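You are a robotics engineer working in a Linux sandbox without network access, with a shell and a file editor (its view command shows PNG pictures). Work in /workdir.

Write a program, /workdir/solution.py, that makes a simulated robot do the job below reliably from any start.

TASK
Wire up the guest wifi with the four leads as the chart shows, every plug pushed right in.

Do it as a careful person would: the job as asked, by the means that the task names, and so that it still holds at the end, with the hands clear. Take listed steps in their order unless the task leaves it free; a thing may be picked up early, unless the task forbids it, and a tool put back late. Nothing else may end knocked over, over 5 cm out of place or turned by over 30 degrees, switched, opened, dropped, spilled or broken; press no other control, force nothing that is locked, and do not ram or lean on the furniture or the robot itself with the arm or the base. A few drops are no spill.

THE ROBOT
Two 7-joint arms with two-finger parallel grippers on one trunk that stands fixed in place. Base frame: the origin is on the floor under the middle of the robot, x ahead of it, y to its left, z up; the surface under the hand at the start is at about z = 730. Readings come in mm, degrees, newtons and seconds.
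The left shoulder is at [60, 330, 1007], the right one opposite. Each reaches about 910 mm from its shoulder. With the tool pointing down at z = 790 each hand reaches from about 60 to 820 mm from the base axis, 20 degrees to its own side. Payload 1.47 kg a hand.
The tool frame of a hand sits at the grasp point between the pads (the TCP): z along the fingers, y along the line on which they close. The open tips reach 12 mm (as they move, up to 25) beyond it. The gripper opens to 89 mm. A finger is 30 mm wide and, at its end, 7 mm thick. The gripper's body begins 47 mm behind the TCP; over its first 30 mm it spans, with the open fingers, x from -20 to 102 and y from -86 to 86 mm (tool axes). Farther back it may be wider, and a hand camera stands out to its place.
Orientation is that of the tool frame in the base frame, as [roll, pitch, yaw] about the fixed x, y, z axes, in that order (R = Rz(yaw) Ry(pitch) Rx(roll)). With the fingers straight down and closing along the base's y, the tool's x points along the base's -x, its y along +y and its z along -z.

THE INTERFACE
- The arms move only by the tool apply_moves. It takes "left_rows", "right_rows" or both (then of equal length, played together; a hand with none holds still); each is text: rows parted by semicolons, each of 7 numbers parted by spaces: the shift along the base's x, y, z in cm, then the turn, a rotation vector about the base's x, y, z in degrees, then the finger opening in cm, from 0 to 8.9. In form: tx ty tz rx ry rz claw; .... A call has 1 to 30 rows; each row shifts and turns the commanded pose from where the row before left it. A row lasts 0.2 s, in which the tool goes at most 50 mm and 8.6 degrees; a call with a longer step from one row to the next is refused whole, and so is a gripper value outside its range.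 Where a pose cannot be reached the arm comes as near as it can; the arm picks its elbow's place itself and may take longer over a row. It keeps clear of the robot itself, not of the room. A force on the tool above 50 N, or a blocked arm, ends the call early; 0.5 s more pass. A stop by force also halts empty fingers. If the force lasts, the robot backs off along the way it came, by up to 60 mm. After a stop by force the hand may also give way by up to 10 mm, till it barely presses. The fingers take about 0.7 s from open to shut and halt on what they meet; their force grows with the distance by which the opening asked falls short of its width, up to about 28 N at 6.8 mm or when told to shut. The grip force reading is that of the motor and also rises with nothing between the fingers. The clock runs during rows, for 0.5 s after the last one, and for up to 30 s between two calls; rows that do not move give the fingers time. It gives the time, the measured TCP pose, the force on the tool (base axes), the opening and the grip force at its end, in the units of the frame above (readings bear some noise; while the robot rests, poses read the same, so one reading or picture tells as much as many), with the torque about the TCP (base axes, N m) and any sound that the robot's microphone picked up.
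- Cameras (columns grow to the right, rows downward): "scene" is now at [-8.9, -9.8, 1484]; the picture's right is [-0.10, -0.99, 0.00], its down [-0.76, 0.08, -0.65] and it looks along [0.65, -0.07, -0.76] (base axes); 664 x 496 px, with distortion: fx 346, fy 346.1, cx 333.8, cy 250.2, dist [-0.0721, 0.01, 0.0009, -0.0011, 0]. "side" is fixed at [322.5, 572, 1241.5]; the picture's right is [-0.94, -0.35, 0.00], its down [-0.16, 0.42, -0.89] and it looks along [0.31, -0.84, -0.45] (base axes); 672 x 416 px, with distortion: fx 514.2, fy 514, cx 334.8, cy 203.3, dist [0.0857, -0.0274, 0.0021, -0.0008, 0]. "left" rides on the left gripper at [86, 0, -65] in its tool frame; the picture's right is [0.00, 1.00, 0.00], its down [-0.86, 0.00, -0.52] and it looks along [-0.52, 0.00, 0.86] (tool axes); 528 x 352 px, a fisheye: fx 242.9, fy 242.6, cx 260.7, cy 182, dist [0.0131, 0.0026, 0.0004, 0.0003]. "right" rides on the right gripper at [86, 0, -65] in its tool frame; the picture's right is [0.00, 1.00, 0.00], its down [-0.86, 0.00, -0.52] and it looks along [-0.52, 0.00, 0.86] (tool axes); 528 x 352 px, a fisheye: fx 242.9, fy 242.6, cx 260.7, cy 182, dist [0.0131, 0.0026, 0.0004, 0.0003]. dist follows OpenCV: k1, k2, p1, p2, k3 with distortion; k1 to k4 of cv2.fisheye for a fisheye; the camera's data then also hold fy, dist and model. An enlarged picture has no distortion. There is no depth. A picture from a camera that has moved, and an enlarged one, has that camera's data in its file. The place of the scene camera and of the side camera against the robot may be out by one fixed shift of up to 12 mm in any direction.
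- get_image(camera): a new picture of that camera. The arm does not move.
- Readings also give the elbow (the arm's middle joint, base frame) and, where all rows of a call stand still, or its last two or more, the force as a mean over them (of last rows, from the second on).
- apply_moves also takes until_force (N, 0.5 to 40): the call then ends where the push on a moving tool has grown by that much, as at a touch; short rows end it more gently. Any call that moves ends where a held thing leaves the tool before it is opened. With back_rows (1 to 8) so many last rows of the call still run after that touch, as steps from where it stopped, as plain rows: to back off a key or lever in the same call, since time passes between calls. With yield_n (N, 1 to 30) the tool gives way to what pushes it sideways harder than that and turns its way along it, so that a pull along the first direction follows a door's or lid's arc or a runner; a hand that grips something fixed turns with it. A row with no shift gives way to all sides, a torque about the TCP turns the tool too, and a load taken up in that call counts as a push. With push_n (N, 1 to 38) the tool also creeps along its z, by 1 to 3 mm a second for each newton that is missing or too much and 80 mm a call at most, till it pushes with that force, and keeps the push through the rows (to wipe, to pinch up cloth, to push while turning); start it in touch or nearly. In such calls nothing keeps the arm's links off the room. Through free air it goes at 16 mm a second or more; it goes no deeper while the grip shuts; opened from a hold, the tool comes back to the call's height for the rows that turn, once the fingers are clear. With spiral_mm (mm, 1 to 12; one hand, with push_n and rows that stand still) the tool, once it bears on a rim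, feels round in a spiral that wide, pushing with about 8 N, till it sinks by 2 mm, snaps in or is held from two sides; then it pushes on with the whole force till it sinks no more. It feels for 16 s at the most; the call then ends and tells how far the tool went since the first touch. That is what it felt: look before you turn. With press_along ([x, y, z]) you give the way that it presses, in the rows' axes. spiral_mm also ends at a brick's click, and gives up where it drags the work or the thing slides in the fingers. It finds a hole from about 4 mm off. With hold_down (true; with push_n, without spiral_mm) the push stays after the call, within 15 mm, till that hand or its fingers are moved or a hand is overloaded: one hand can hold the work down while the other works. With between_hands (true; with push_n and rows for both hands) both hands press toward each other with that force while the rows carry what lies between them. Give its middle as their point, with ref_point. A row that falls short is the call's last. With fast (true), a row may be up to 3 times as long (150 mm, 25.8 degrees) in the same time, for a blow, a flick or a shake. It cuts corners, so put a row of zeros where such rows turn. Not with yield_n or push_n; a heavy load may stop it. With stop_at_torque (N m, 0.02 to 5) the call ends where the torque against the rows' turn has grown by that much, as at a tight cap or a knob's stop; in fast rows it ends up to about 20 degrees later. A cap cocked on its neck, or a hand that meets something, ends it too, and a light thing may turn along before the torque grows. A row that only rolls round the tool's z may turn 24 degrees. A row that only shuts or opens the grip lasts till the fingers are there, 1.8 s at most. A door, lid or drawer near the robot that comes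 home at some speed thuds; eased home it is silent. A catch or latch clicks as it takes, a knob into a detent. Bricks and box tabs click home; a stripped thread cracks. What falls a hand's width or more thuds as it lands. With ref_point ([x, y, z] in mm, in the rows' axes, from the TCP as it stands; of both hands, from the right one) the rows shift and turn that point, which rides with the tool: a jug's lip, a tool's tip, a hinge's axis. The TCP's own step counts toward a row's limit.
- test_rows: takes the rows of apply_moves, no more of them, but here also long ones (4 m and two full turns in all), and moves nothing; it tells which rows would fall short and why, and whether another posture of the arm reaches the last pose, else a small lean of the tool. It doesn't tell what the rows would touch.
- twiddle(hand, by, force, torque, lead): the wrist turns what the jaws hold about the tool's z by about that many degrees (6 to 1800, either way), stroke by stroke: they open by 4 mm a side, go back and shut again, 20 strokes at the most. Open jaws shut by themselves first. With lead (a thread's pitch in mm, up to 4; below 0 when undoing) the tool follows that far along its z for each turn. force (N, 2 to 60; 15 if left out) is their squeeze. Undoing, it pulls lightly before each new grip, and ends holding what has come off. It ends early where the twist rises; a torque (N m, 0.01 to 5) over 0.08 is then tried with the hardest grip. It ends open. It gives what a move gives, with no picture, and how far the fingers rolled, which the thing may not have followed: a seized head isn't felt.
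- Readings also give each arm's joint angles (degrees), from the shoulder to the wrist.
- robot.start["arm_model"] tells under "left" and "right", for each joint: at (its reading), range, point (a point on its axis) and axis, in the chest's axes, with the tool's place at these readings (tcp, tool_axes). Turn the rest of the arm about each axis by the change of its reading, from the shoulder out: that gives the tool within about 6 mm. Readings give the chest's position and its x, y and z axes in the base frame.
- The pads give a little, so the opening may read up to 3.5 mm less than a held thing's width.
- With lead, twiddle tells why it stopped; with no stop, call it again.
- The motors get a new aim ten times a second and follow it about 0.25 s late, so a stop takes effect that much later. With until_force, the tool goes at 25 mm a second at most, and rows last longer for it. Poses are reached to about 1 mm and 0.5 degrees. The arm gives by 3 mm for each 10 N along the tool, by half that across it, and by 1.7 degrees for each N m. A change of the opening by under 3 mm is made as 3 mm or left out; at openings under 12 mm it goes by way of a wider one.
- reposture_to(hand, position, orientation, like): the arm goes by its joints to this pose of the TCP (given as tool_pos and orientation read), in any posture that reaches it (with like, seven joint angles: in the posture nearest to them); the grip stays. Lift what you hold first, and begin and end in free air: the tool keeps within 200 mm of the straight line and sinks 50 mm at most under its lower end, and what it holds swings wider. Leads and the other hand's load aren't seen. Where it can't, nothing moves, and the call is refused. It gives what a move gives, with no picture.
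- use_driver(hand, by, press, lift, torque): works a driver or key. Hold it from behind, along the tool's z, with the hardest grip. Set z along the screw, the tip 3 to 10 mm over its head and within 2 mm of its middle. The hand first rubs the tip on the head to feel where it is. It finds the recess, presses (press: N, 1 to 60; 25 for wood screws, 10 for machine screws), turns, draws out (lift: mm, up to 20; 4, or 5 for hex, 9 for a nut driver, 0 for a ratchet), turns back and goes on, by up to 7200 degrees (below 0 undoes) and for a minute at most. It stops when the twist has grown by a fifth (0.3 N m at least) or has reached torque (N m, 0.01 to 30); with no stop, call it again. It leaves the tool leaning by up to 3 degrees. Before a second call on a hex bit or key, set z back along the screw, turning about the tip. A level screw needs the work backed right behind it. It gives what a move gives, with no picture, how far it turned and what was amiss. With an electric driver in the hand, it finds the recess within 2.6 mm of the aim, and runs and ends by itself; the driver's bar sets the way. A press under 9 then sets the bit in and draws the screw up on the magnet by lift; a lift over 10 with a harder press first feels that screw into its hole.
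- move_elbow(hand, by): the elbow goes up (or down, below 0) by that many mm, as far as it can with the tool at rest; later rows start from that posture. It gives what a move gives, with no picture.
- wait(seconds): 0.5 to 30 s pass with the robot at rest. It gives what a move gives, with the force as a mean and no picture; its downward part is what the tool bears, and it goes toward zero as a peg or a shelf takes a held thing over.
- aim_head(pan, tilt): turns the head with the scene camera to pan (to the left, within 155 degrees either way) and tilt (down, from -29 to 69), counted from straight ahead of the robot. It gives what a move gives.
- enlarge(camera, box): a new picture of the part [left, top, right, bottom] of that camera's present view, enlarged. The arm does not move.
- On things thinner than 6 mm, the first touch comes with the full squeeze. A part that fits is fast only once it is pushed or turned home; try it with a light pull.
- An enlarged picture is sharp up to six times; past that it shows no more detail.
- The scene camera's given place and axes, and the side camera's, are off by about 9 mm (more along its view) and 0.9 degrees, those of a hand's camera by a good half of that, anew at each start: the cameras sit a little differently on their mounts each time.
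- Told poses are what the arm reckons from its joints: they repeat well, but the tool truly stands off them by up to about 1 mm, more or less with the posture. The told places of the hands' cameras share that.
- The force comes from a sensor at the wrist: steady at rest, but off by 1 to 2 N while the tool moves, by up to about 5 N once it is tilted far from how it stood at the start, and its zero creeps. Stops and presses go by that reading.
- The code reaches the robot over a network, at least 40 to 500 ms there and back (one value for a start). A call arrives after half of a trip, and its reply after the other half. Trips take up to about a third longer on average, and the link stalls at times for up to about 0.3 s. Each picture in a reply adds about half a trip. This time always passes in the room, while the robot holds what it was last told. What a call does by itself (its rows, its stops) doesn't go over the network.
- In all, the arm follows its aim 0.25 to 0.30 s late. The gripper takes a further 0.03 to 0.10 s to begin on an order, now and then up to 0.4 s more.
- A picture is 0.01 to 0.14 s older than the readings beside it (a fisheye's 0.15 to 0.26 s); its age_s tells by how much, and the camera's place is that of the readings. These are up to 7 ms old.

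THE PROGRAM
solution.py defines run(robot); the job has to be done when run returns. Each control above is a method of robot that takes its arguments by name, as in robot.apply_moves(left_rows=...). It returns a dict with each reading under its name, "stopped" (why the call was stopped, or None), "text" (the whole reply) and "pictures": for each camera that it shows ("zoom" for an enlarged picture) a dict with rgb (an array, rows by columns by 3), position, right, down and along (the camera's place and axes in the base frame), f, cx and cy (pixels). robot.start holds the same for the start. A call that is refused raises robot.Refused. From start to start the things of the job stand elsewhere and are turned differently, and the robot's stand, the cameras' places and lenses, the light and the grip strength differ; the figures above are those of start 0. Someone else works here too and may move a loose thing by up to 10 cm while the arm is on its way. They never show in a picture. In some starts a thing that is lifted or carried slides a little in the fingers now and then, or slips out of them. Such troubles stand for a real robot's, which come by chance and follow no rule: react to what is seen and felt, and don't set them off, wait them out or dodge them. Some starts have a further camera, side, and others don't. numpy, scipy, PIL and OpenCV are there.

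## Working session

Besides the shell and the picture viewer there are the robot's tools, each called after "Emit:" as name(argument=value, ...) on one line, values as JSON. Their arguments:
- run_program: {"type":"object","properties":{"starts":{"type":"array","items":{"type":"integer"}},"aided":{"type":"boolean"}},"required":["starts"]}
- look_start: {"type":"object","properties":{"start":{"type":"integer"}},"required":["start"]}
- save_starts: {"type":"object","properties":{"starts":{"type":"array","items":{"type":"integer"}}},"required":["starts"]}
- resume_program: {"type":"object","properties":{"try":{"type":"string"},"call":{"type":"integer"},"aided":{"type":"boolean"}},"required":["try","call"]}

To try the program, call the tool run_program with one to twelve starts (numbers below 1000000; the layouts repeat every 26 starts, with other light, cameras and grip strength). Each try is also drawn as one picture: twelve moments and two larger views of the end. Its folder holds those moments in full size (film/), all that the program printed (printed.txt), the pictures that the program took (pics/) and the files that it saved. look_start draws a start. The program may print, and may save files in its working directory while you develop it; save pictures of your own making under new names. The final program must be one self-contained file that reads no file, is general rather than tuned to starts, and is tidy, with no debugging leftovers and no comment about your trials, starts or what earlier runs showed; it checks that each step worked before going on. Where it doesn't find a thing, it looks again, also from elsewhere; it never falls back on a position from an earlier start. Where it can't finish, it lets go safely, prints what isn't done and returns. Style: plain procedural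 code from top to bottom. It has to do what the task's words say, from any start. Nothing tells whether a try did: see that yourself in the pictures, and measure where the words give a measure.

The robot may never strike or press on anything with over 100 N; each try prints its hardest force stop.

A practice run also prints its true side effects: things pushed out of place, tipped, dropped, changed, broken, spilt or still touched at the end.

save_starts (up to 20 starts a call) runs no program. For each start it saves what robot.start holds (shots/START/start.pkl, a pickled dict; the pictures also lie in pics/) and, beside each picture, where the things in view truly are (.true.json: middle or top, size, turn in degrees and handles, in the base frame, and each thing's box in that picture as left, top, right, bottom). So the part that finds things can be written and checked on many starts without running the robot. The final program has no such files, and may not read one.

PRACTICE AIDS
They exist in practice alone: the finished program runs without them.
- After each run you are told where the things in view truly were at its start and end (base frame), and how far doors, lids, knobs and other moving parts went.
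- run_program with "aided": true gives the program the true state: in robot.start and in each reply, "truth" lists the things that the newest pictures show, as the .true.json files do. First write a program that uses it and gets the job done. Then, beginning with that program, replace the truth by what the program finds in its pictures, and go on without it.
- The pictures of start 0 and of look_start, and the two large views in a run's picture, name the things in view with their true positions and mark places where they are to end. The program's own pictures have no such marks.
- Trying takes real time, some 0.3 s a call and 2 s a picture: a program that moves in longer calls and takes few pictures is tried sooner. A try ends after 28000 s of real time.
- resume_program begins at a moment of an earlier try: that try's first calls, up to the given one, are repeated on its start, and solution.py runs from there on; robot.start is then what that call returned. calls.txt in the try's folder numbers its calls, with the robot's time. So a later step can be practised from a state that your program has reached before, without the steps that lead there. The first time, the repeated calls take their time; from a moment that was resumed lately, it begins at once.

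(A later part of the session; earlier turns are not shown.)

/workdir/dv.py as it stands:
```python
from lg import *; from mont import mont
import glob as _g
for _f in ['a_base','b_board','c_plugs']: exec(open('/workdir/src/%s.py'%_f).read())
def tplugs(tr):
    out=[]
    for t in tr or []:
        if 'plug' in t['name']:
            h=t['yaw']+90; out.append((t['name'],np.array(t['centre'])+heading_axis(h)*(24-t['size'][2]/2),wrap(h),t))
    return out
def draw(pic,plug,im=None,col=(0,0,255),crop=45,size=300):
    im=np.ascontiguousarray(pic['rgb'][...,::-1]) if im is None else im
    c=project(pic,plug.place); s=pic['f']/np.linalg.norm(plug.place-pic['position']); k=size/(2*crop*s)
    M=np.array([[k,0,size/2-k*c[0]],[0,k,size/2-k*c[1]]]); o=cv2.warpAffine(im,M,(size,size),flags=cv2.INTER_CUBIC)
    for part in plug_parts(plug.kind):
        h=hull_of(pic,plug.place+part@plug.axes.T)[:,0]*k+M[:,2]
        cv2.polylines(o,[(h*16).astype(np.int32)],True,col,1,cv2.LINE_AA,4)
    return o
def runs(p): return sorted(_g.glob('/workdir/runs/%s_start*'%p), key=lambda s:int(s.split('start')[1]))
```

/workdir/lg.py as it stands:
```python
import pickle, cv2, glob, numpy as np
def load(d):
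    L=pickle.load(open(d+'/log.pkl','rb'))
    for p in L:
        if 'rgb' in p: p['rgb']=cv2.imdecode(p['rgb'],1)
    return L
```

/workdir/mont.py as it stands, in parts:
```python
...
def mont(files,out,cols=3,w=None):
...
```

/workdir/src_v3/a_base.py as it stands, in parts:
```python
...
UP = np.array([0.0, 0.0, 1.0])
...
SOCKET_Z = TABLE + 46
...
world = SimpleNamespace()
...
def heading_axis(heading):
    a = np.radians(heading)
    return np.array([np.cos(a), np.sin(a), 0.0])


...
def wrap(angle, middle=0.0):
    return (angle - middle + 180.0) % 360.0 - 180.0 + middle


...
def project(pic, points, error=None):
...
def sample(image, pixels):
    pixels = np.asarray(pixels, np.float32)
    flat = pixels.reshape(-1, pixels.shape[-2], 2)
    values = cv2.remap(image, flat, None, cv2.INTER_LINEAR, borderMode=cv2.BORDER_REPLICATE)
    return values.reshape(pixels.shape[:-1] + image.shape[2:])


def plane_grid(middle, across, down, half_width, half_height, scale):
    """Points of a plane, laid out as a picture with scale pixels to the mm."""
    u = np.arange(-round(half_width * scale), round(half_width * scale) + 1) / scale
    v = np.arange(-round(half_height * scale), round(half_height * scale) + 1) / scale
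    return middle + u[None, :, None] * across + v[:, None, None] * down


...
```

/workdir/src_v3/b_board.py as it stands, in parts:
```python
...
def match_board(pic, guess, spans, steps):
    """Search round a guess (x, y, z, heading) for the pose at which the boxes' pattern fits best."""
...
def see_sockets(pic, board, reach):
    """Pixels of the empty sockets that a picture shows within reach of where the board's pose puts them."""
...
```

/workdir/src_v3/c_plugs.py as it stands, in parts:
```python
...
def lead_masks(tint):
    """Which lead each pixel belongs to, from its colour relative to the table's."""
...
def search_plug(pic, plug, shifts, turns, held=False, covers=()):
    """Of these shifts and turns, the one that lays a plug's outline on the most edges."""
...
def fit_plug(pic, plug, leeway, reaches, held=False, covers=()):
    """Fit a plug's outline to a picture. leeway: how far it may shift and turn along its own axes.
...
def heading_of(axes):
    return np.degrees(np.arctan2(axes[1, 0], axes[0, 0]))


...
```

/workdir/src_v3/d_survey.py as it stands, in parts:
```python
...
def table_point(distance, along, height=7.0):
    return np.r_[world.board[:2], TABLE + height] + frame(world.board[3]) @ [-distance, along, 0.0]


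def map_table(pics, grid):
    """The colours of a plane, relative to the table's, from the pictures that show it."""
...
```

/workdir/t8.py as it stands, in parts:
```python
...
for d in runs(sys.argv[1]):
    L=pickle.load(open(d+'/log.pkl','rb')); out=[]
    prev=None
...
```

```bash
cd /workdir && cat > t10.py <<'E'
from dv import *
exec(open('src/d_survey.py').read())
ims=[]
col={'blue':(255,80,0),'black':(255,0,255),'white':(255,255,255),'yellow':(0,255,255)}
for d,k in [('016_start1',0),('016_start4',0),('016_start7',8),('016_start22',12),('016_start24',0),('016_start5',-1),('016_start10',-1),('016_start15',-1),('016_start2',-1)]:
    L=load('runs/'+d); S=[p for p in L if 'survey' in p['tags']]; a,b=list(zip(S[::2],S[1::2]))[k]
    world.mount=a['mount']; world.board=a['board']
    grid = plane_grid(table_point(215, 20), heading_axis(world.board[3] - 90), heading_axis(world.board[3] + 180), 350, 197, 1)
    top=map_table([a,b],grid); masks=lead_masks(top)
    im=np.clip(top[...,::-1]*70,0,130).astype(np.uint8)
    for l,m in masks.items(): im[m]=col[l]
    ims.append(im)
mont(ims,'v/a.png',3,600)
E
python3 t10.py
```

```text
(no output)
```

View /workdir/v/a.png

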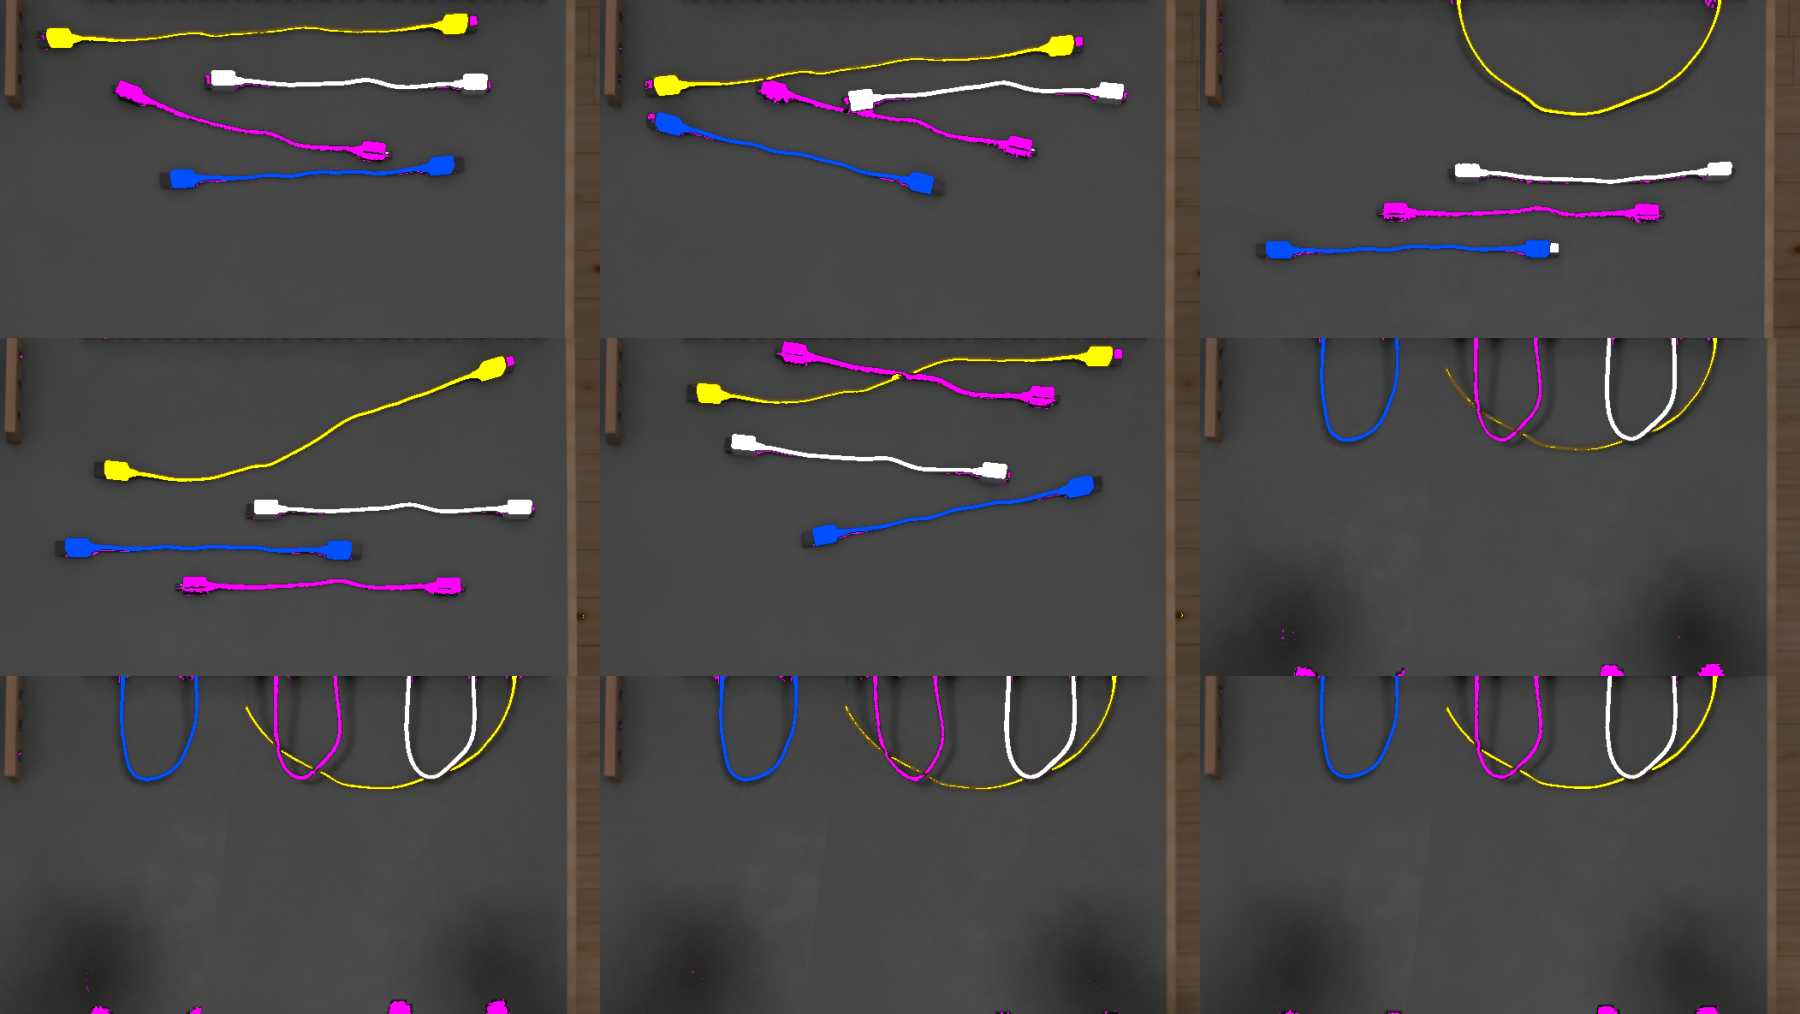

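```bash
cd /workdir && python3 - <<'E'
import re,glob,numpy as np
for d in sorted(glob.glob('runs/01[56]_start*/notes.txt')):
    F=[];J=[];prev=None;hard=0;done=False;bad=[]
    for l in open(d):
        w=l.split()
        if len(w)<3: continue
        if w[2]=='push':
            v=[[float(x) for x in g.split()] for g in re.findall(r'\[([-\d. ]*?)\]',l)]
            if 'snap' in l and not done and prev: F.append(round(hard)); J.append(round(v[0][0]-prev[0][0],1)); done=True
            hard=max(hard,-v[1][0]); prev=v
        if w[2]=='PRESS':
            if w[-1]!='in': bad.append(w[3]+w[-1])
            prev=None;hard=0;done=False
    if J: print(d[5:16],F,'jump',min(J),bad)
E
ls shots/3 shots/3/pics; python3 - <<'E'
import json,glob
for f in glob.glob('/workdir/shots/3/pics/*scene*.true.json'):
    for t in json.load(open(f)) if isinstance(json.load(open(f)),list) else json.load(open(f))['things']: print(str(t)[:150])
E
```

```text
016_start0/ [13, 11, 33, 21, 26, 22, 20, 13] jump 1.7 []
016_start1/ [15, 12, 20, 12, 20, 13, 14, 18] jump 2.0 []
016_start10 [13, 14, 12, 17, 16, 23, 18, 13] jump 1.6 ['1rim']
016_start15 [14, 13, 12, 22, 17, 23, 12, 13] jump 1.8 []
016_start2/ [13, 21, 16, 12, 10, 15, 19, 13] jump 1.0 ['3rim']
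016_start22 [19, 12, 14, 17, 9, 11, 16, 18] jump 0.7 []
016_start24 [19, 21, 10, 17, 21, 24, 15, 10] jump 1.8 []
016_start4/ [12, 14, 28, 21, 14, 12, 16, 11] jump 1.7 ['9rim', '9rim', '3rim', '3rim', '3rim']
016_start5/ [14, 12, 23, 16, 22, 11, 18, 12] jump 0.8 []
016_start7/ [10, 26, 24, 22, 12, 25, 10, 10] jump 1.9 []
shots/3:
pics
start.pkl

shots/3/pics:
000_left.json
000_left.png
000_left.true.json
000_right.json
000_right.png
000_right.true.json
000_scene.json
000_scene.png
000_scene.true.json
000_side.json
000_side.png
000_side.true.json
{'name': 'blue lead', 'centre': [518.0, 39.0, 733.0], 'corners': [[481.0, -86.0, 737.0], [551.0, 165.0, 737.0], [551.0, 165.0, 737.0], [481.0, -86.0, 
{'name': 'blue network plug', 'centre': [557.0, 187.0, 737.0], 'size': [16.0, 14.0, 51.0], 'yaw': -15.0, 'tilt': 90, 'foot_top_z': [730.0, 744.0], 'bo
{'name': 'blue network plug', 'centre': [475.0, -108.0, 737.0], 'size': [16.0, 14.0, 51.0], 'yaw': 164.0, 'tilt': 90, 'foot_top_z': [730.0, 744.0], 'b
{'name': 'black lead', 'centre': [510.0, -62.0, 735.0], 'corners': [[517.0, -186.0, 737.0], [517.0, -186.0, 737.0], [486.0, 60.0, 737.0], [486.0, 60.0
{'name': 'black round plug', 'centre': [480.0, 81.0, 737.0], 'size': [16.0, 14.0, 48.0], 'yaw': 16.0, 'tilt': 90, 'foot_top_z': [730.0, 744.0], 'box':
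{'name': 'black round plug', 'centre': [517.0, -208.0, 737.0], 'size': [16.0, 14.0, 48.0], 'yaw': -180.0, 'tilt': 90, 'foot_top_z': [730.0, 744.0], 'b
{'name': 'white lead', 'centre': [575.0, -84.0, 733.0], 'corners': [[573.0, -209.0, 737.0], [573.0, -209.0, 737.0], [573.0, 41.0, 737.0], [573.0, 41.0
{'name': 'white usb plug', 'centre': [573.0, 62.0, 737.0], 'size': [16.0, 14.0, 47.0], 'yaw': 0.0, 'tilt': 90, 'foot_top_z': [730.0, 744.0], 'box': [2
{'name': 'white small usb plug', 'centre': [573.0, -229.0, 737.0], 'size': [16.0, 14.0, 44.0], 'yaw': 180.0, 'tilt': 90, 'foot_top_z': [730.0, 744.0],
{'name': 'yellow lead', 'centre': [610.0, -70.0, 733.0], 'corners': [[596.0, -279.0, 737.0], [620.0, 140.0, 737.0], [620.0, 140.0, 737.0], [596.0, -27
{'name': 'yellow network plug', 'centre': [622.0, 164.0, 737.0], 'size': [16.0, 14.0, 51.0], 'yaw': -3.0, 'tilt': 90, 'foot_top_z': [730.0, 744.0], 'b
{'name': 'yellow network plug', 'centre': [594.0, -303.0, 737.0], 'size': [16.0, 14.0, 51.0], 'yaw': 177.0, 'tilt': 90, 'foot_top_z': [730.0, 744.0], 
{'name': 'short pale slat', 'centre': [590.0, 311.0, 740.0], 'size': [127.0, 12.0, 20.0], 'yaw': -1.0, 'tilt': 0, 'foot_top_z': [730.0, 750.0], 'box':
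{'name': 'short red slat', 'centre': [600.0, 357.0, 740.0], 'size': [127.0, 12.0, 20.0], 'yaw': 0.0, 'tilt': 0, 'foot_top_z': [730.0, 750.0], 'box': [
{'name': 'short pale slat', 'centre': [595.0, 403.0, 740.0], 'size': [127.0, 12.0, 20.0], 'yaw': 1.0, 'tilt': 0, 'foot_top_z': [730.0, 750.0], 'box': 
```

```bash
cd /workdir && python3 - <<'E'
from dv import *
L=load('runs/016_start5'); p=[q for q in L if 'find_board' in q['tags']][0]
mont([np.ascontiguousarray(p['rgb'][...,::-1]),'shots/5/pics/000_scene.png'],'v/a.png',2,800)
E
```

```text
(no output)
```

View /workdir/v/a.png

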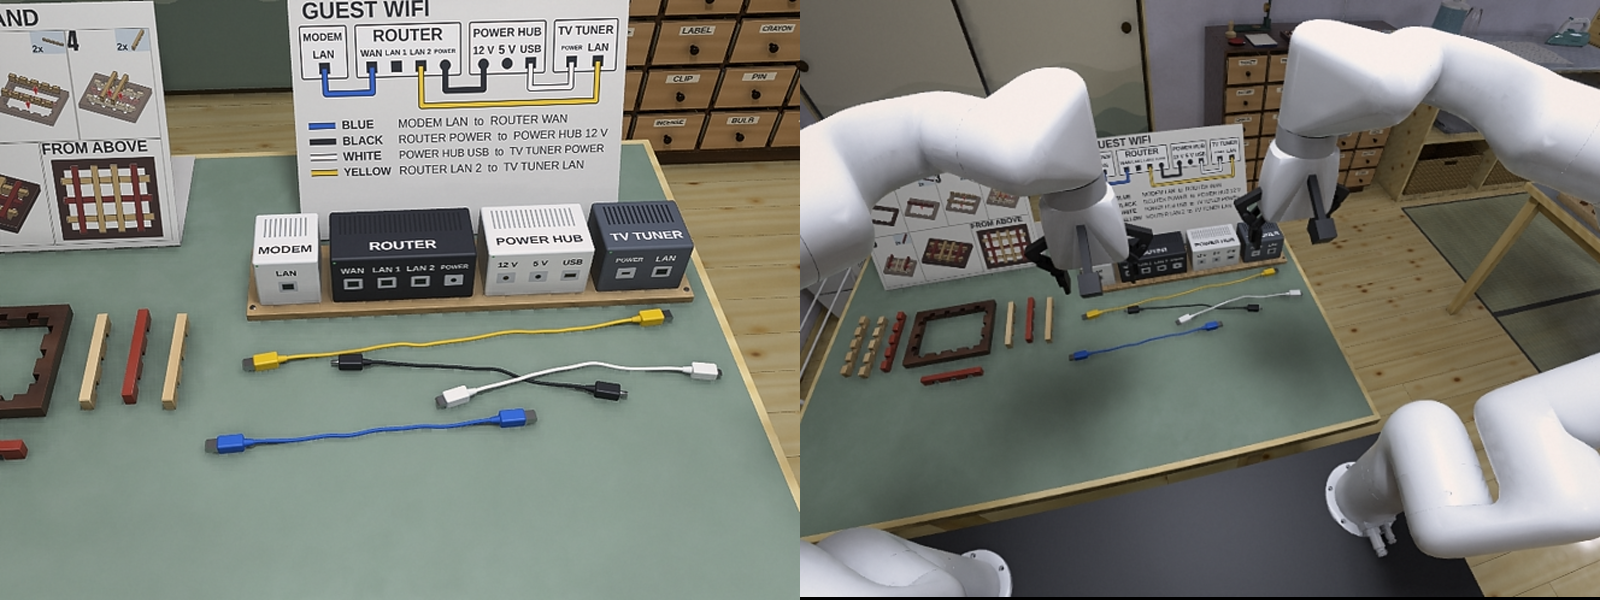

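```bash
cd /workdir && python3 - <<'E'
from dv import *
import os
ims={}
for pre in ['016','015','014','013','012','011','010','009','008','007','006','005','004']:
  for d in runs(pre):
    s=int(d.split('start')[1])
    if s in ims or not os.path.exists(d+'/log.pkl'): continue
    try:
        L=load(d); p=[q for q in L if 'find_board' in q.get('tags',[])][0]; world.board=L[-1]['board']; world.mount=L[-1]['mount']
        g=plane_grid(world.board[:3]+[150,15,130],heading_axis(-90),-UP,230,105,.75)
        im=np.ascontiguousarray(sample(p['rgb'],project(p,g))[...,::-1]); cv2.putText(im,str(s),(2,150),0,.6,(0,0,255),2); ims[s]=im
    except Exception as e: pass
print(sorted(ims)); mont([ims[k] for k in sorted(ims)],'v/a.png',5)
E
```

```text
[0, 1, 2, 3, 4, 5, 6, 7, 8, 9, 10, 11, 12, 13, 14, 15, 16, 17, 18, 19, 20, 21, 22, 23, 24]
```

View /workdir/v/a.png

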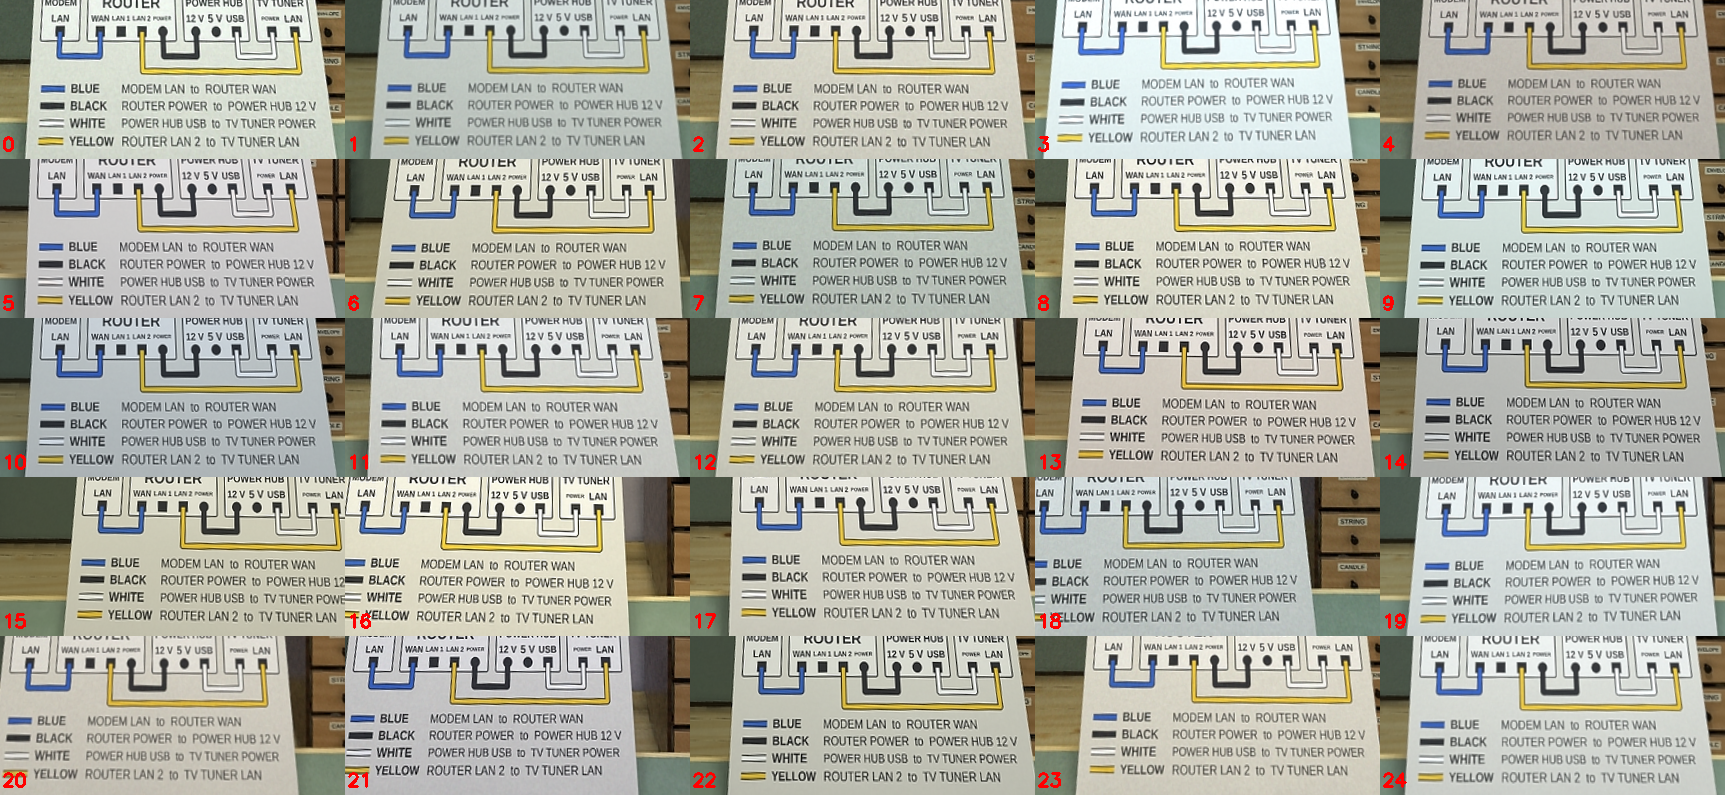

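```bash
cd /workdir && cat > t11.py <<'E'
from dv import *
exec(open('src/d_survey.py').read()); exec(open('src/e_hand.py').read())
R=[];S=[]
for d in runs('016'):
    L=load(d)
    B=[p for p in L if 'find_board' in p['tags']]
    world.mount={c:np.zeros(6) for c in ('left','right','scene')}
    b,s1=match_board(B[0],[720,-40,SOCKET_Z,0],[140,200,0,24],[10,10,1,3]); b,s2=match_board(B[1],b,[8,8,0,2],[4,4,1,1])
    n=len(see_sockets(B[1],b,6))
    _,s0=match_board(B[0],[520,-40,SOCKET_Z,0],[100,200,0,24],[10,10,1,3])
    world.mount=L[-1]['mount']; world.board=L[-1]['board']
    S.append('%.2f %.2f false %.2f n%d %s'%(s1,s2,s0,n,[len(see_sockets(p,world.board,3)) for p in B[2:]]))
    for p in L:
        if 'inspect' in p['tags']:
            world.mount=p['mount']; world.board=p['board']; plug=SimpleNamespace(**p['note']['plug'])
            grid = plane_grid(plug.place, plug.axes[:, 1], plug.axes[:, 0], 55, 55, 1)
            map_table([p], grid)
            shifts = plane_grid(np.zeros(3), heading_axis(0), heading_axis(90), 14, 14, 1).reshape(-1, 3)
            near = search_plug(p, plug, shifts, np.arange(-12, 13, 4)[:, None] * UP)
            f, share = fit_plug(p, near, [5, 5, 0.3, 2, 1, 15], [3, 2, 1.5, 1])
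            strip=plane_grid(f.place,f.axes[:,0],f.axes[:,1],26,2,1)
            m=lead_masks(map_table([dict(p)],plane_grid(f.place,f.axes[:,0],f.axes[:,1],40,40,1)))[plug.lead][38:43]
            tail,nose=m[:,14:25].mean(),m[:,56:67].mean()
            t=min(tplugs(p['truth']),key=lambda q:np.linalg.norm(q[1]-f.place))
            R.append((d[-7:],p['n'],plug.lead,round(share,2),round(tail,2),round(nose,2),round(wrap(heading_of(f.axes)-t[2]))))
print('\n'.join(S)); print(len(R),'min share',sorted(r[3] for r in R)[:6])
for r in sorted(R,key=lambda r:r[4]-r[5])[:8]: print(r)
E
python3 t11.py
```

```text
0.98 0.99 false 0.50 n10 [5, 3, 4, 4, 5, 4, 4, 4]
0.98 0.99 false 0.52 n10 [5, 3, 4, 4, 5, 4, 4, 4]
0.95 0.95 false 0.46 n10 [5, 4, 4, 4, 5, 4, 4, 4]
0.96 0.96 false 0.45 n10 [5, 4, 4, 4, 5, 4, 4, 4]
0.99 0.99 false 0.57 n10 [5, 4, 4, 4, 5, 4, 4, 4]
0.98 0.98 false 0.57 n10 [5, 3, 4, 4, 5, 4, 4, 4]
0.97 0.98 false 0.49 n10 [5, 3, 4, 4, 5, 4, 4, 4]
0.97 0.97 false 0.48 n10 [5, 3, 4, 4, 5, 4, 4, 4]
0.98 0.99 false 0.47 n10 [5, 3, 4, 4, 5, 4, 4, 4]
0.97 0.98 false 0.39 n10 [5, 4, 4, 4, 5, 4, 4, 4]
160 min share [np.float64(0.58), np.float64(0.61), np.float64(0.87), np.float64(0.92), np.float64(0.94), np.float64(0.96)]
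('_start0', 139, 'white', np.float64(0.92), np.float64(0.45), np.float64(0.95), 180)
('_start7', 133, 'white', np.float64(1.0), np.float64(1.0), np.float64(0.64), -63)
('start24', 503, 'white', np.float64(1.0), np.float64(0.95), np.float64(0.53), 0)
('start22', 406, 'white', np.float64(1.0), np.float64(0.6), np.float64(0.18), 0)
('_start0', 326, 'white', np.float64(1.0), np.float64(0.95), np.float64(0.45), 0)
('_start1', 313, 'white', np.float64(1.0), np.float64(0.95), np.float64(0.45), 0)
('_start2', 309, 'white', np.float64(1.0), np.float64(0.95), np.float64(0.45), 0)
('_start4', 346, 'white', np.float64(1.0), np.float64(0.95), np.float64(0.45), 0)
```

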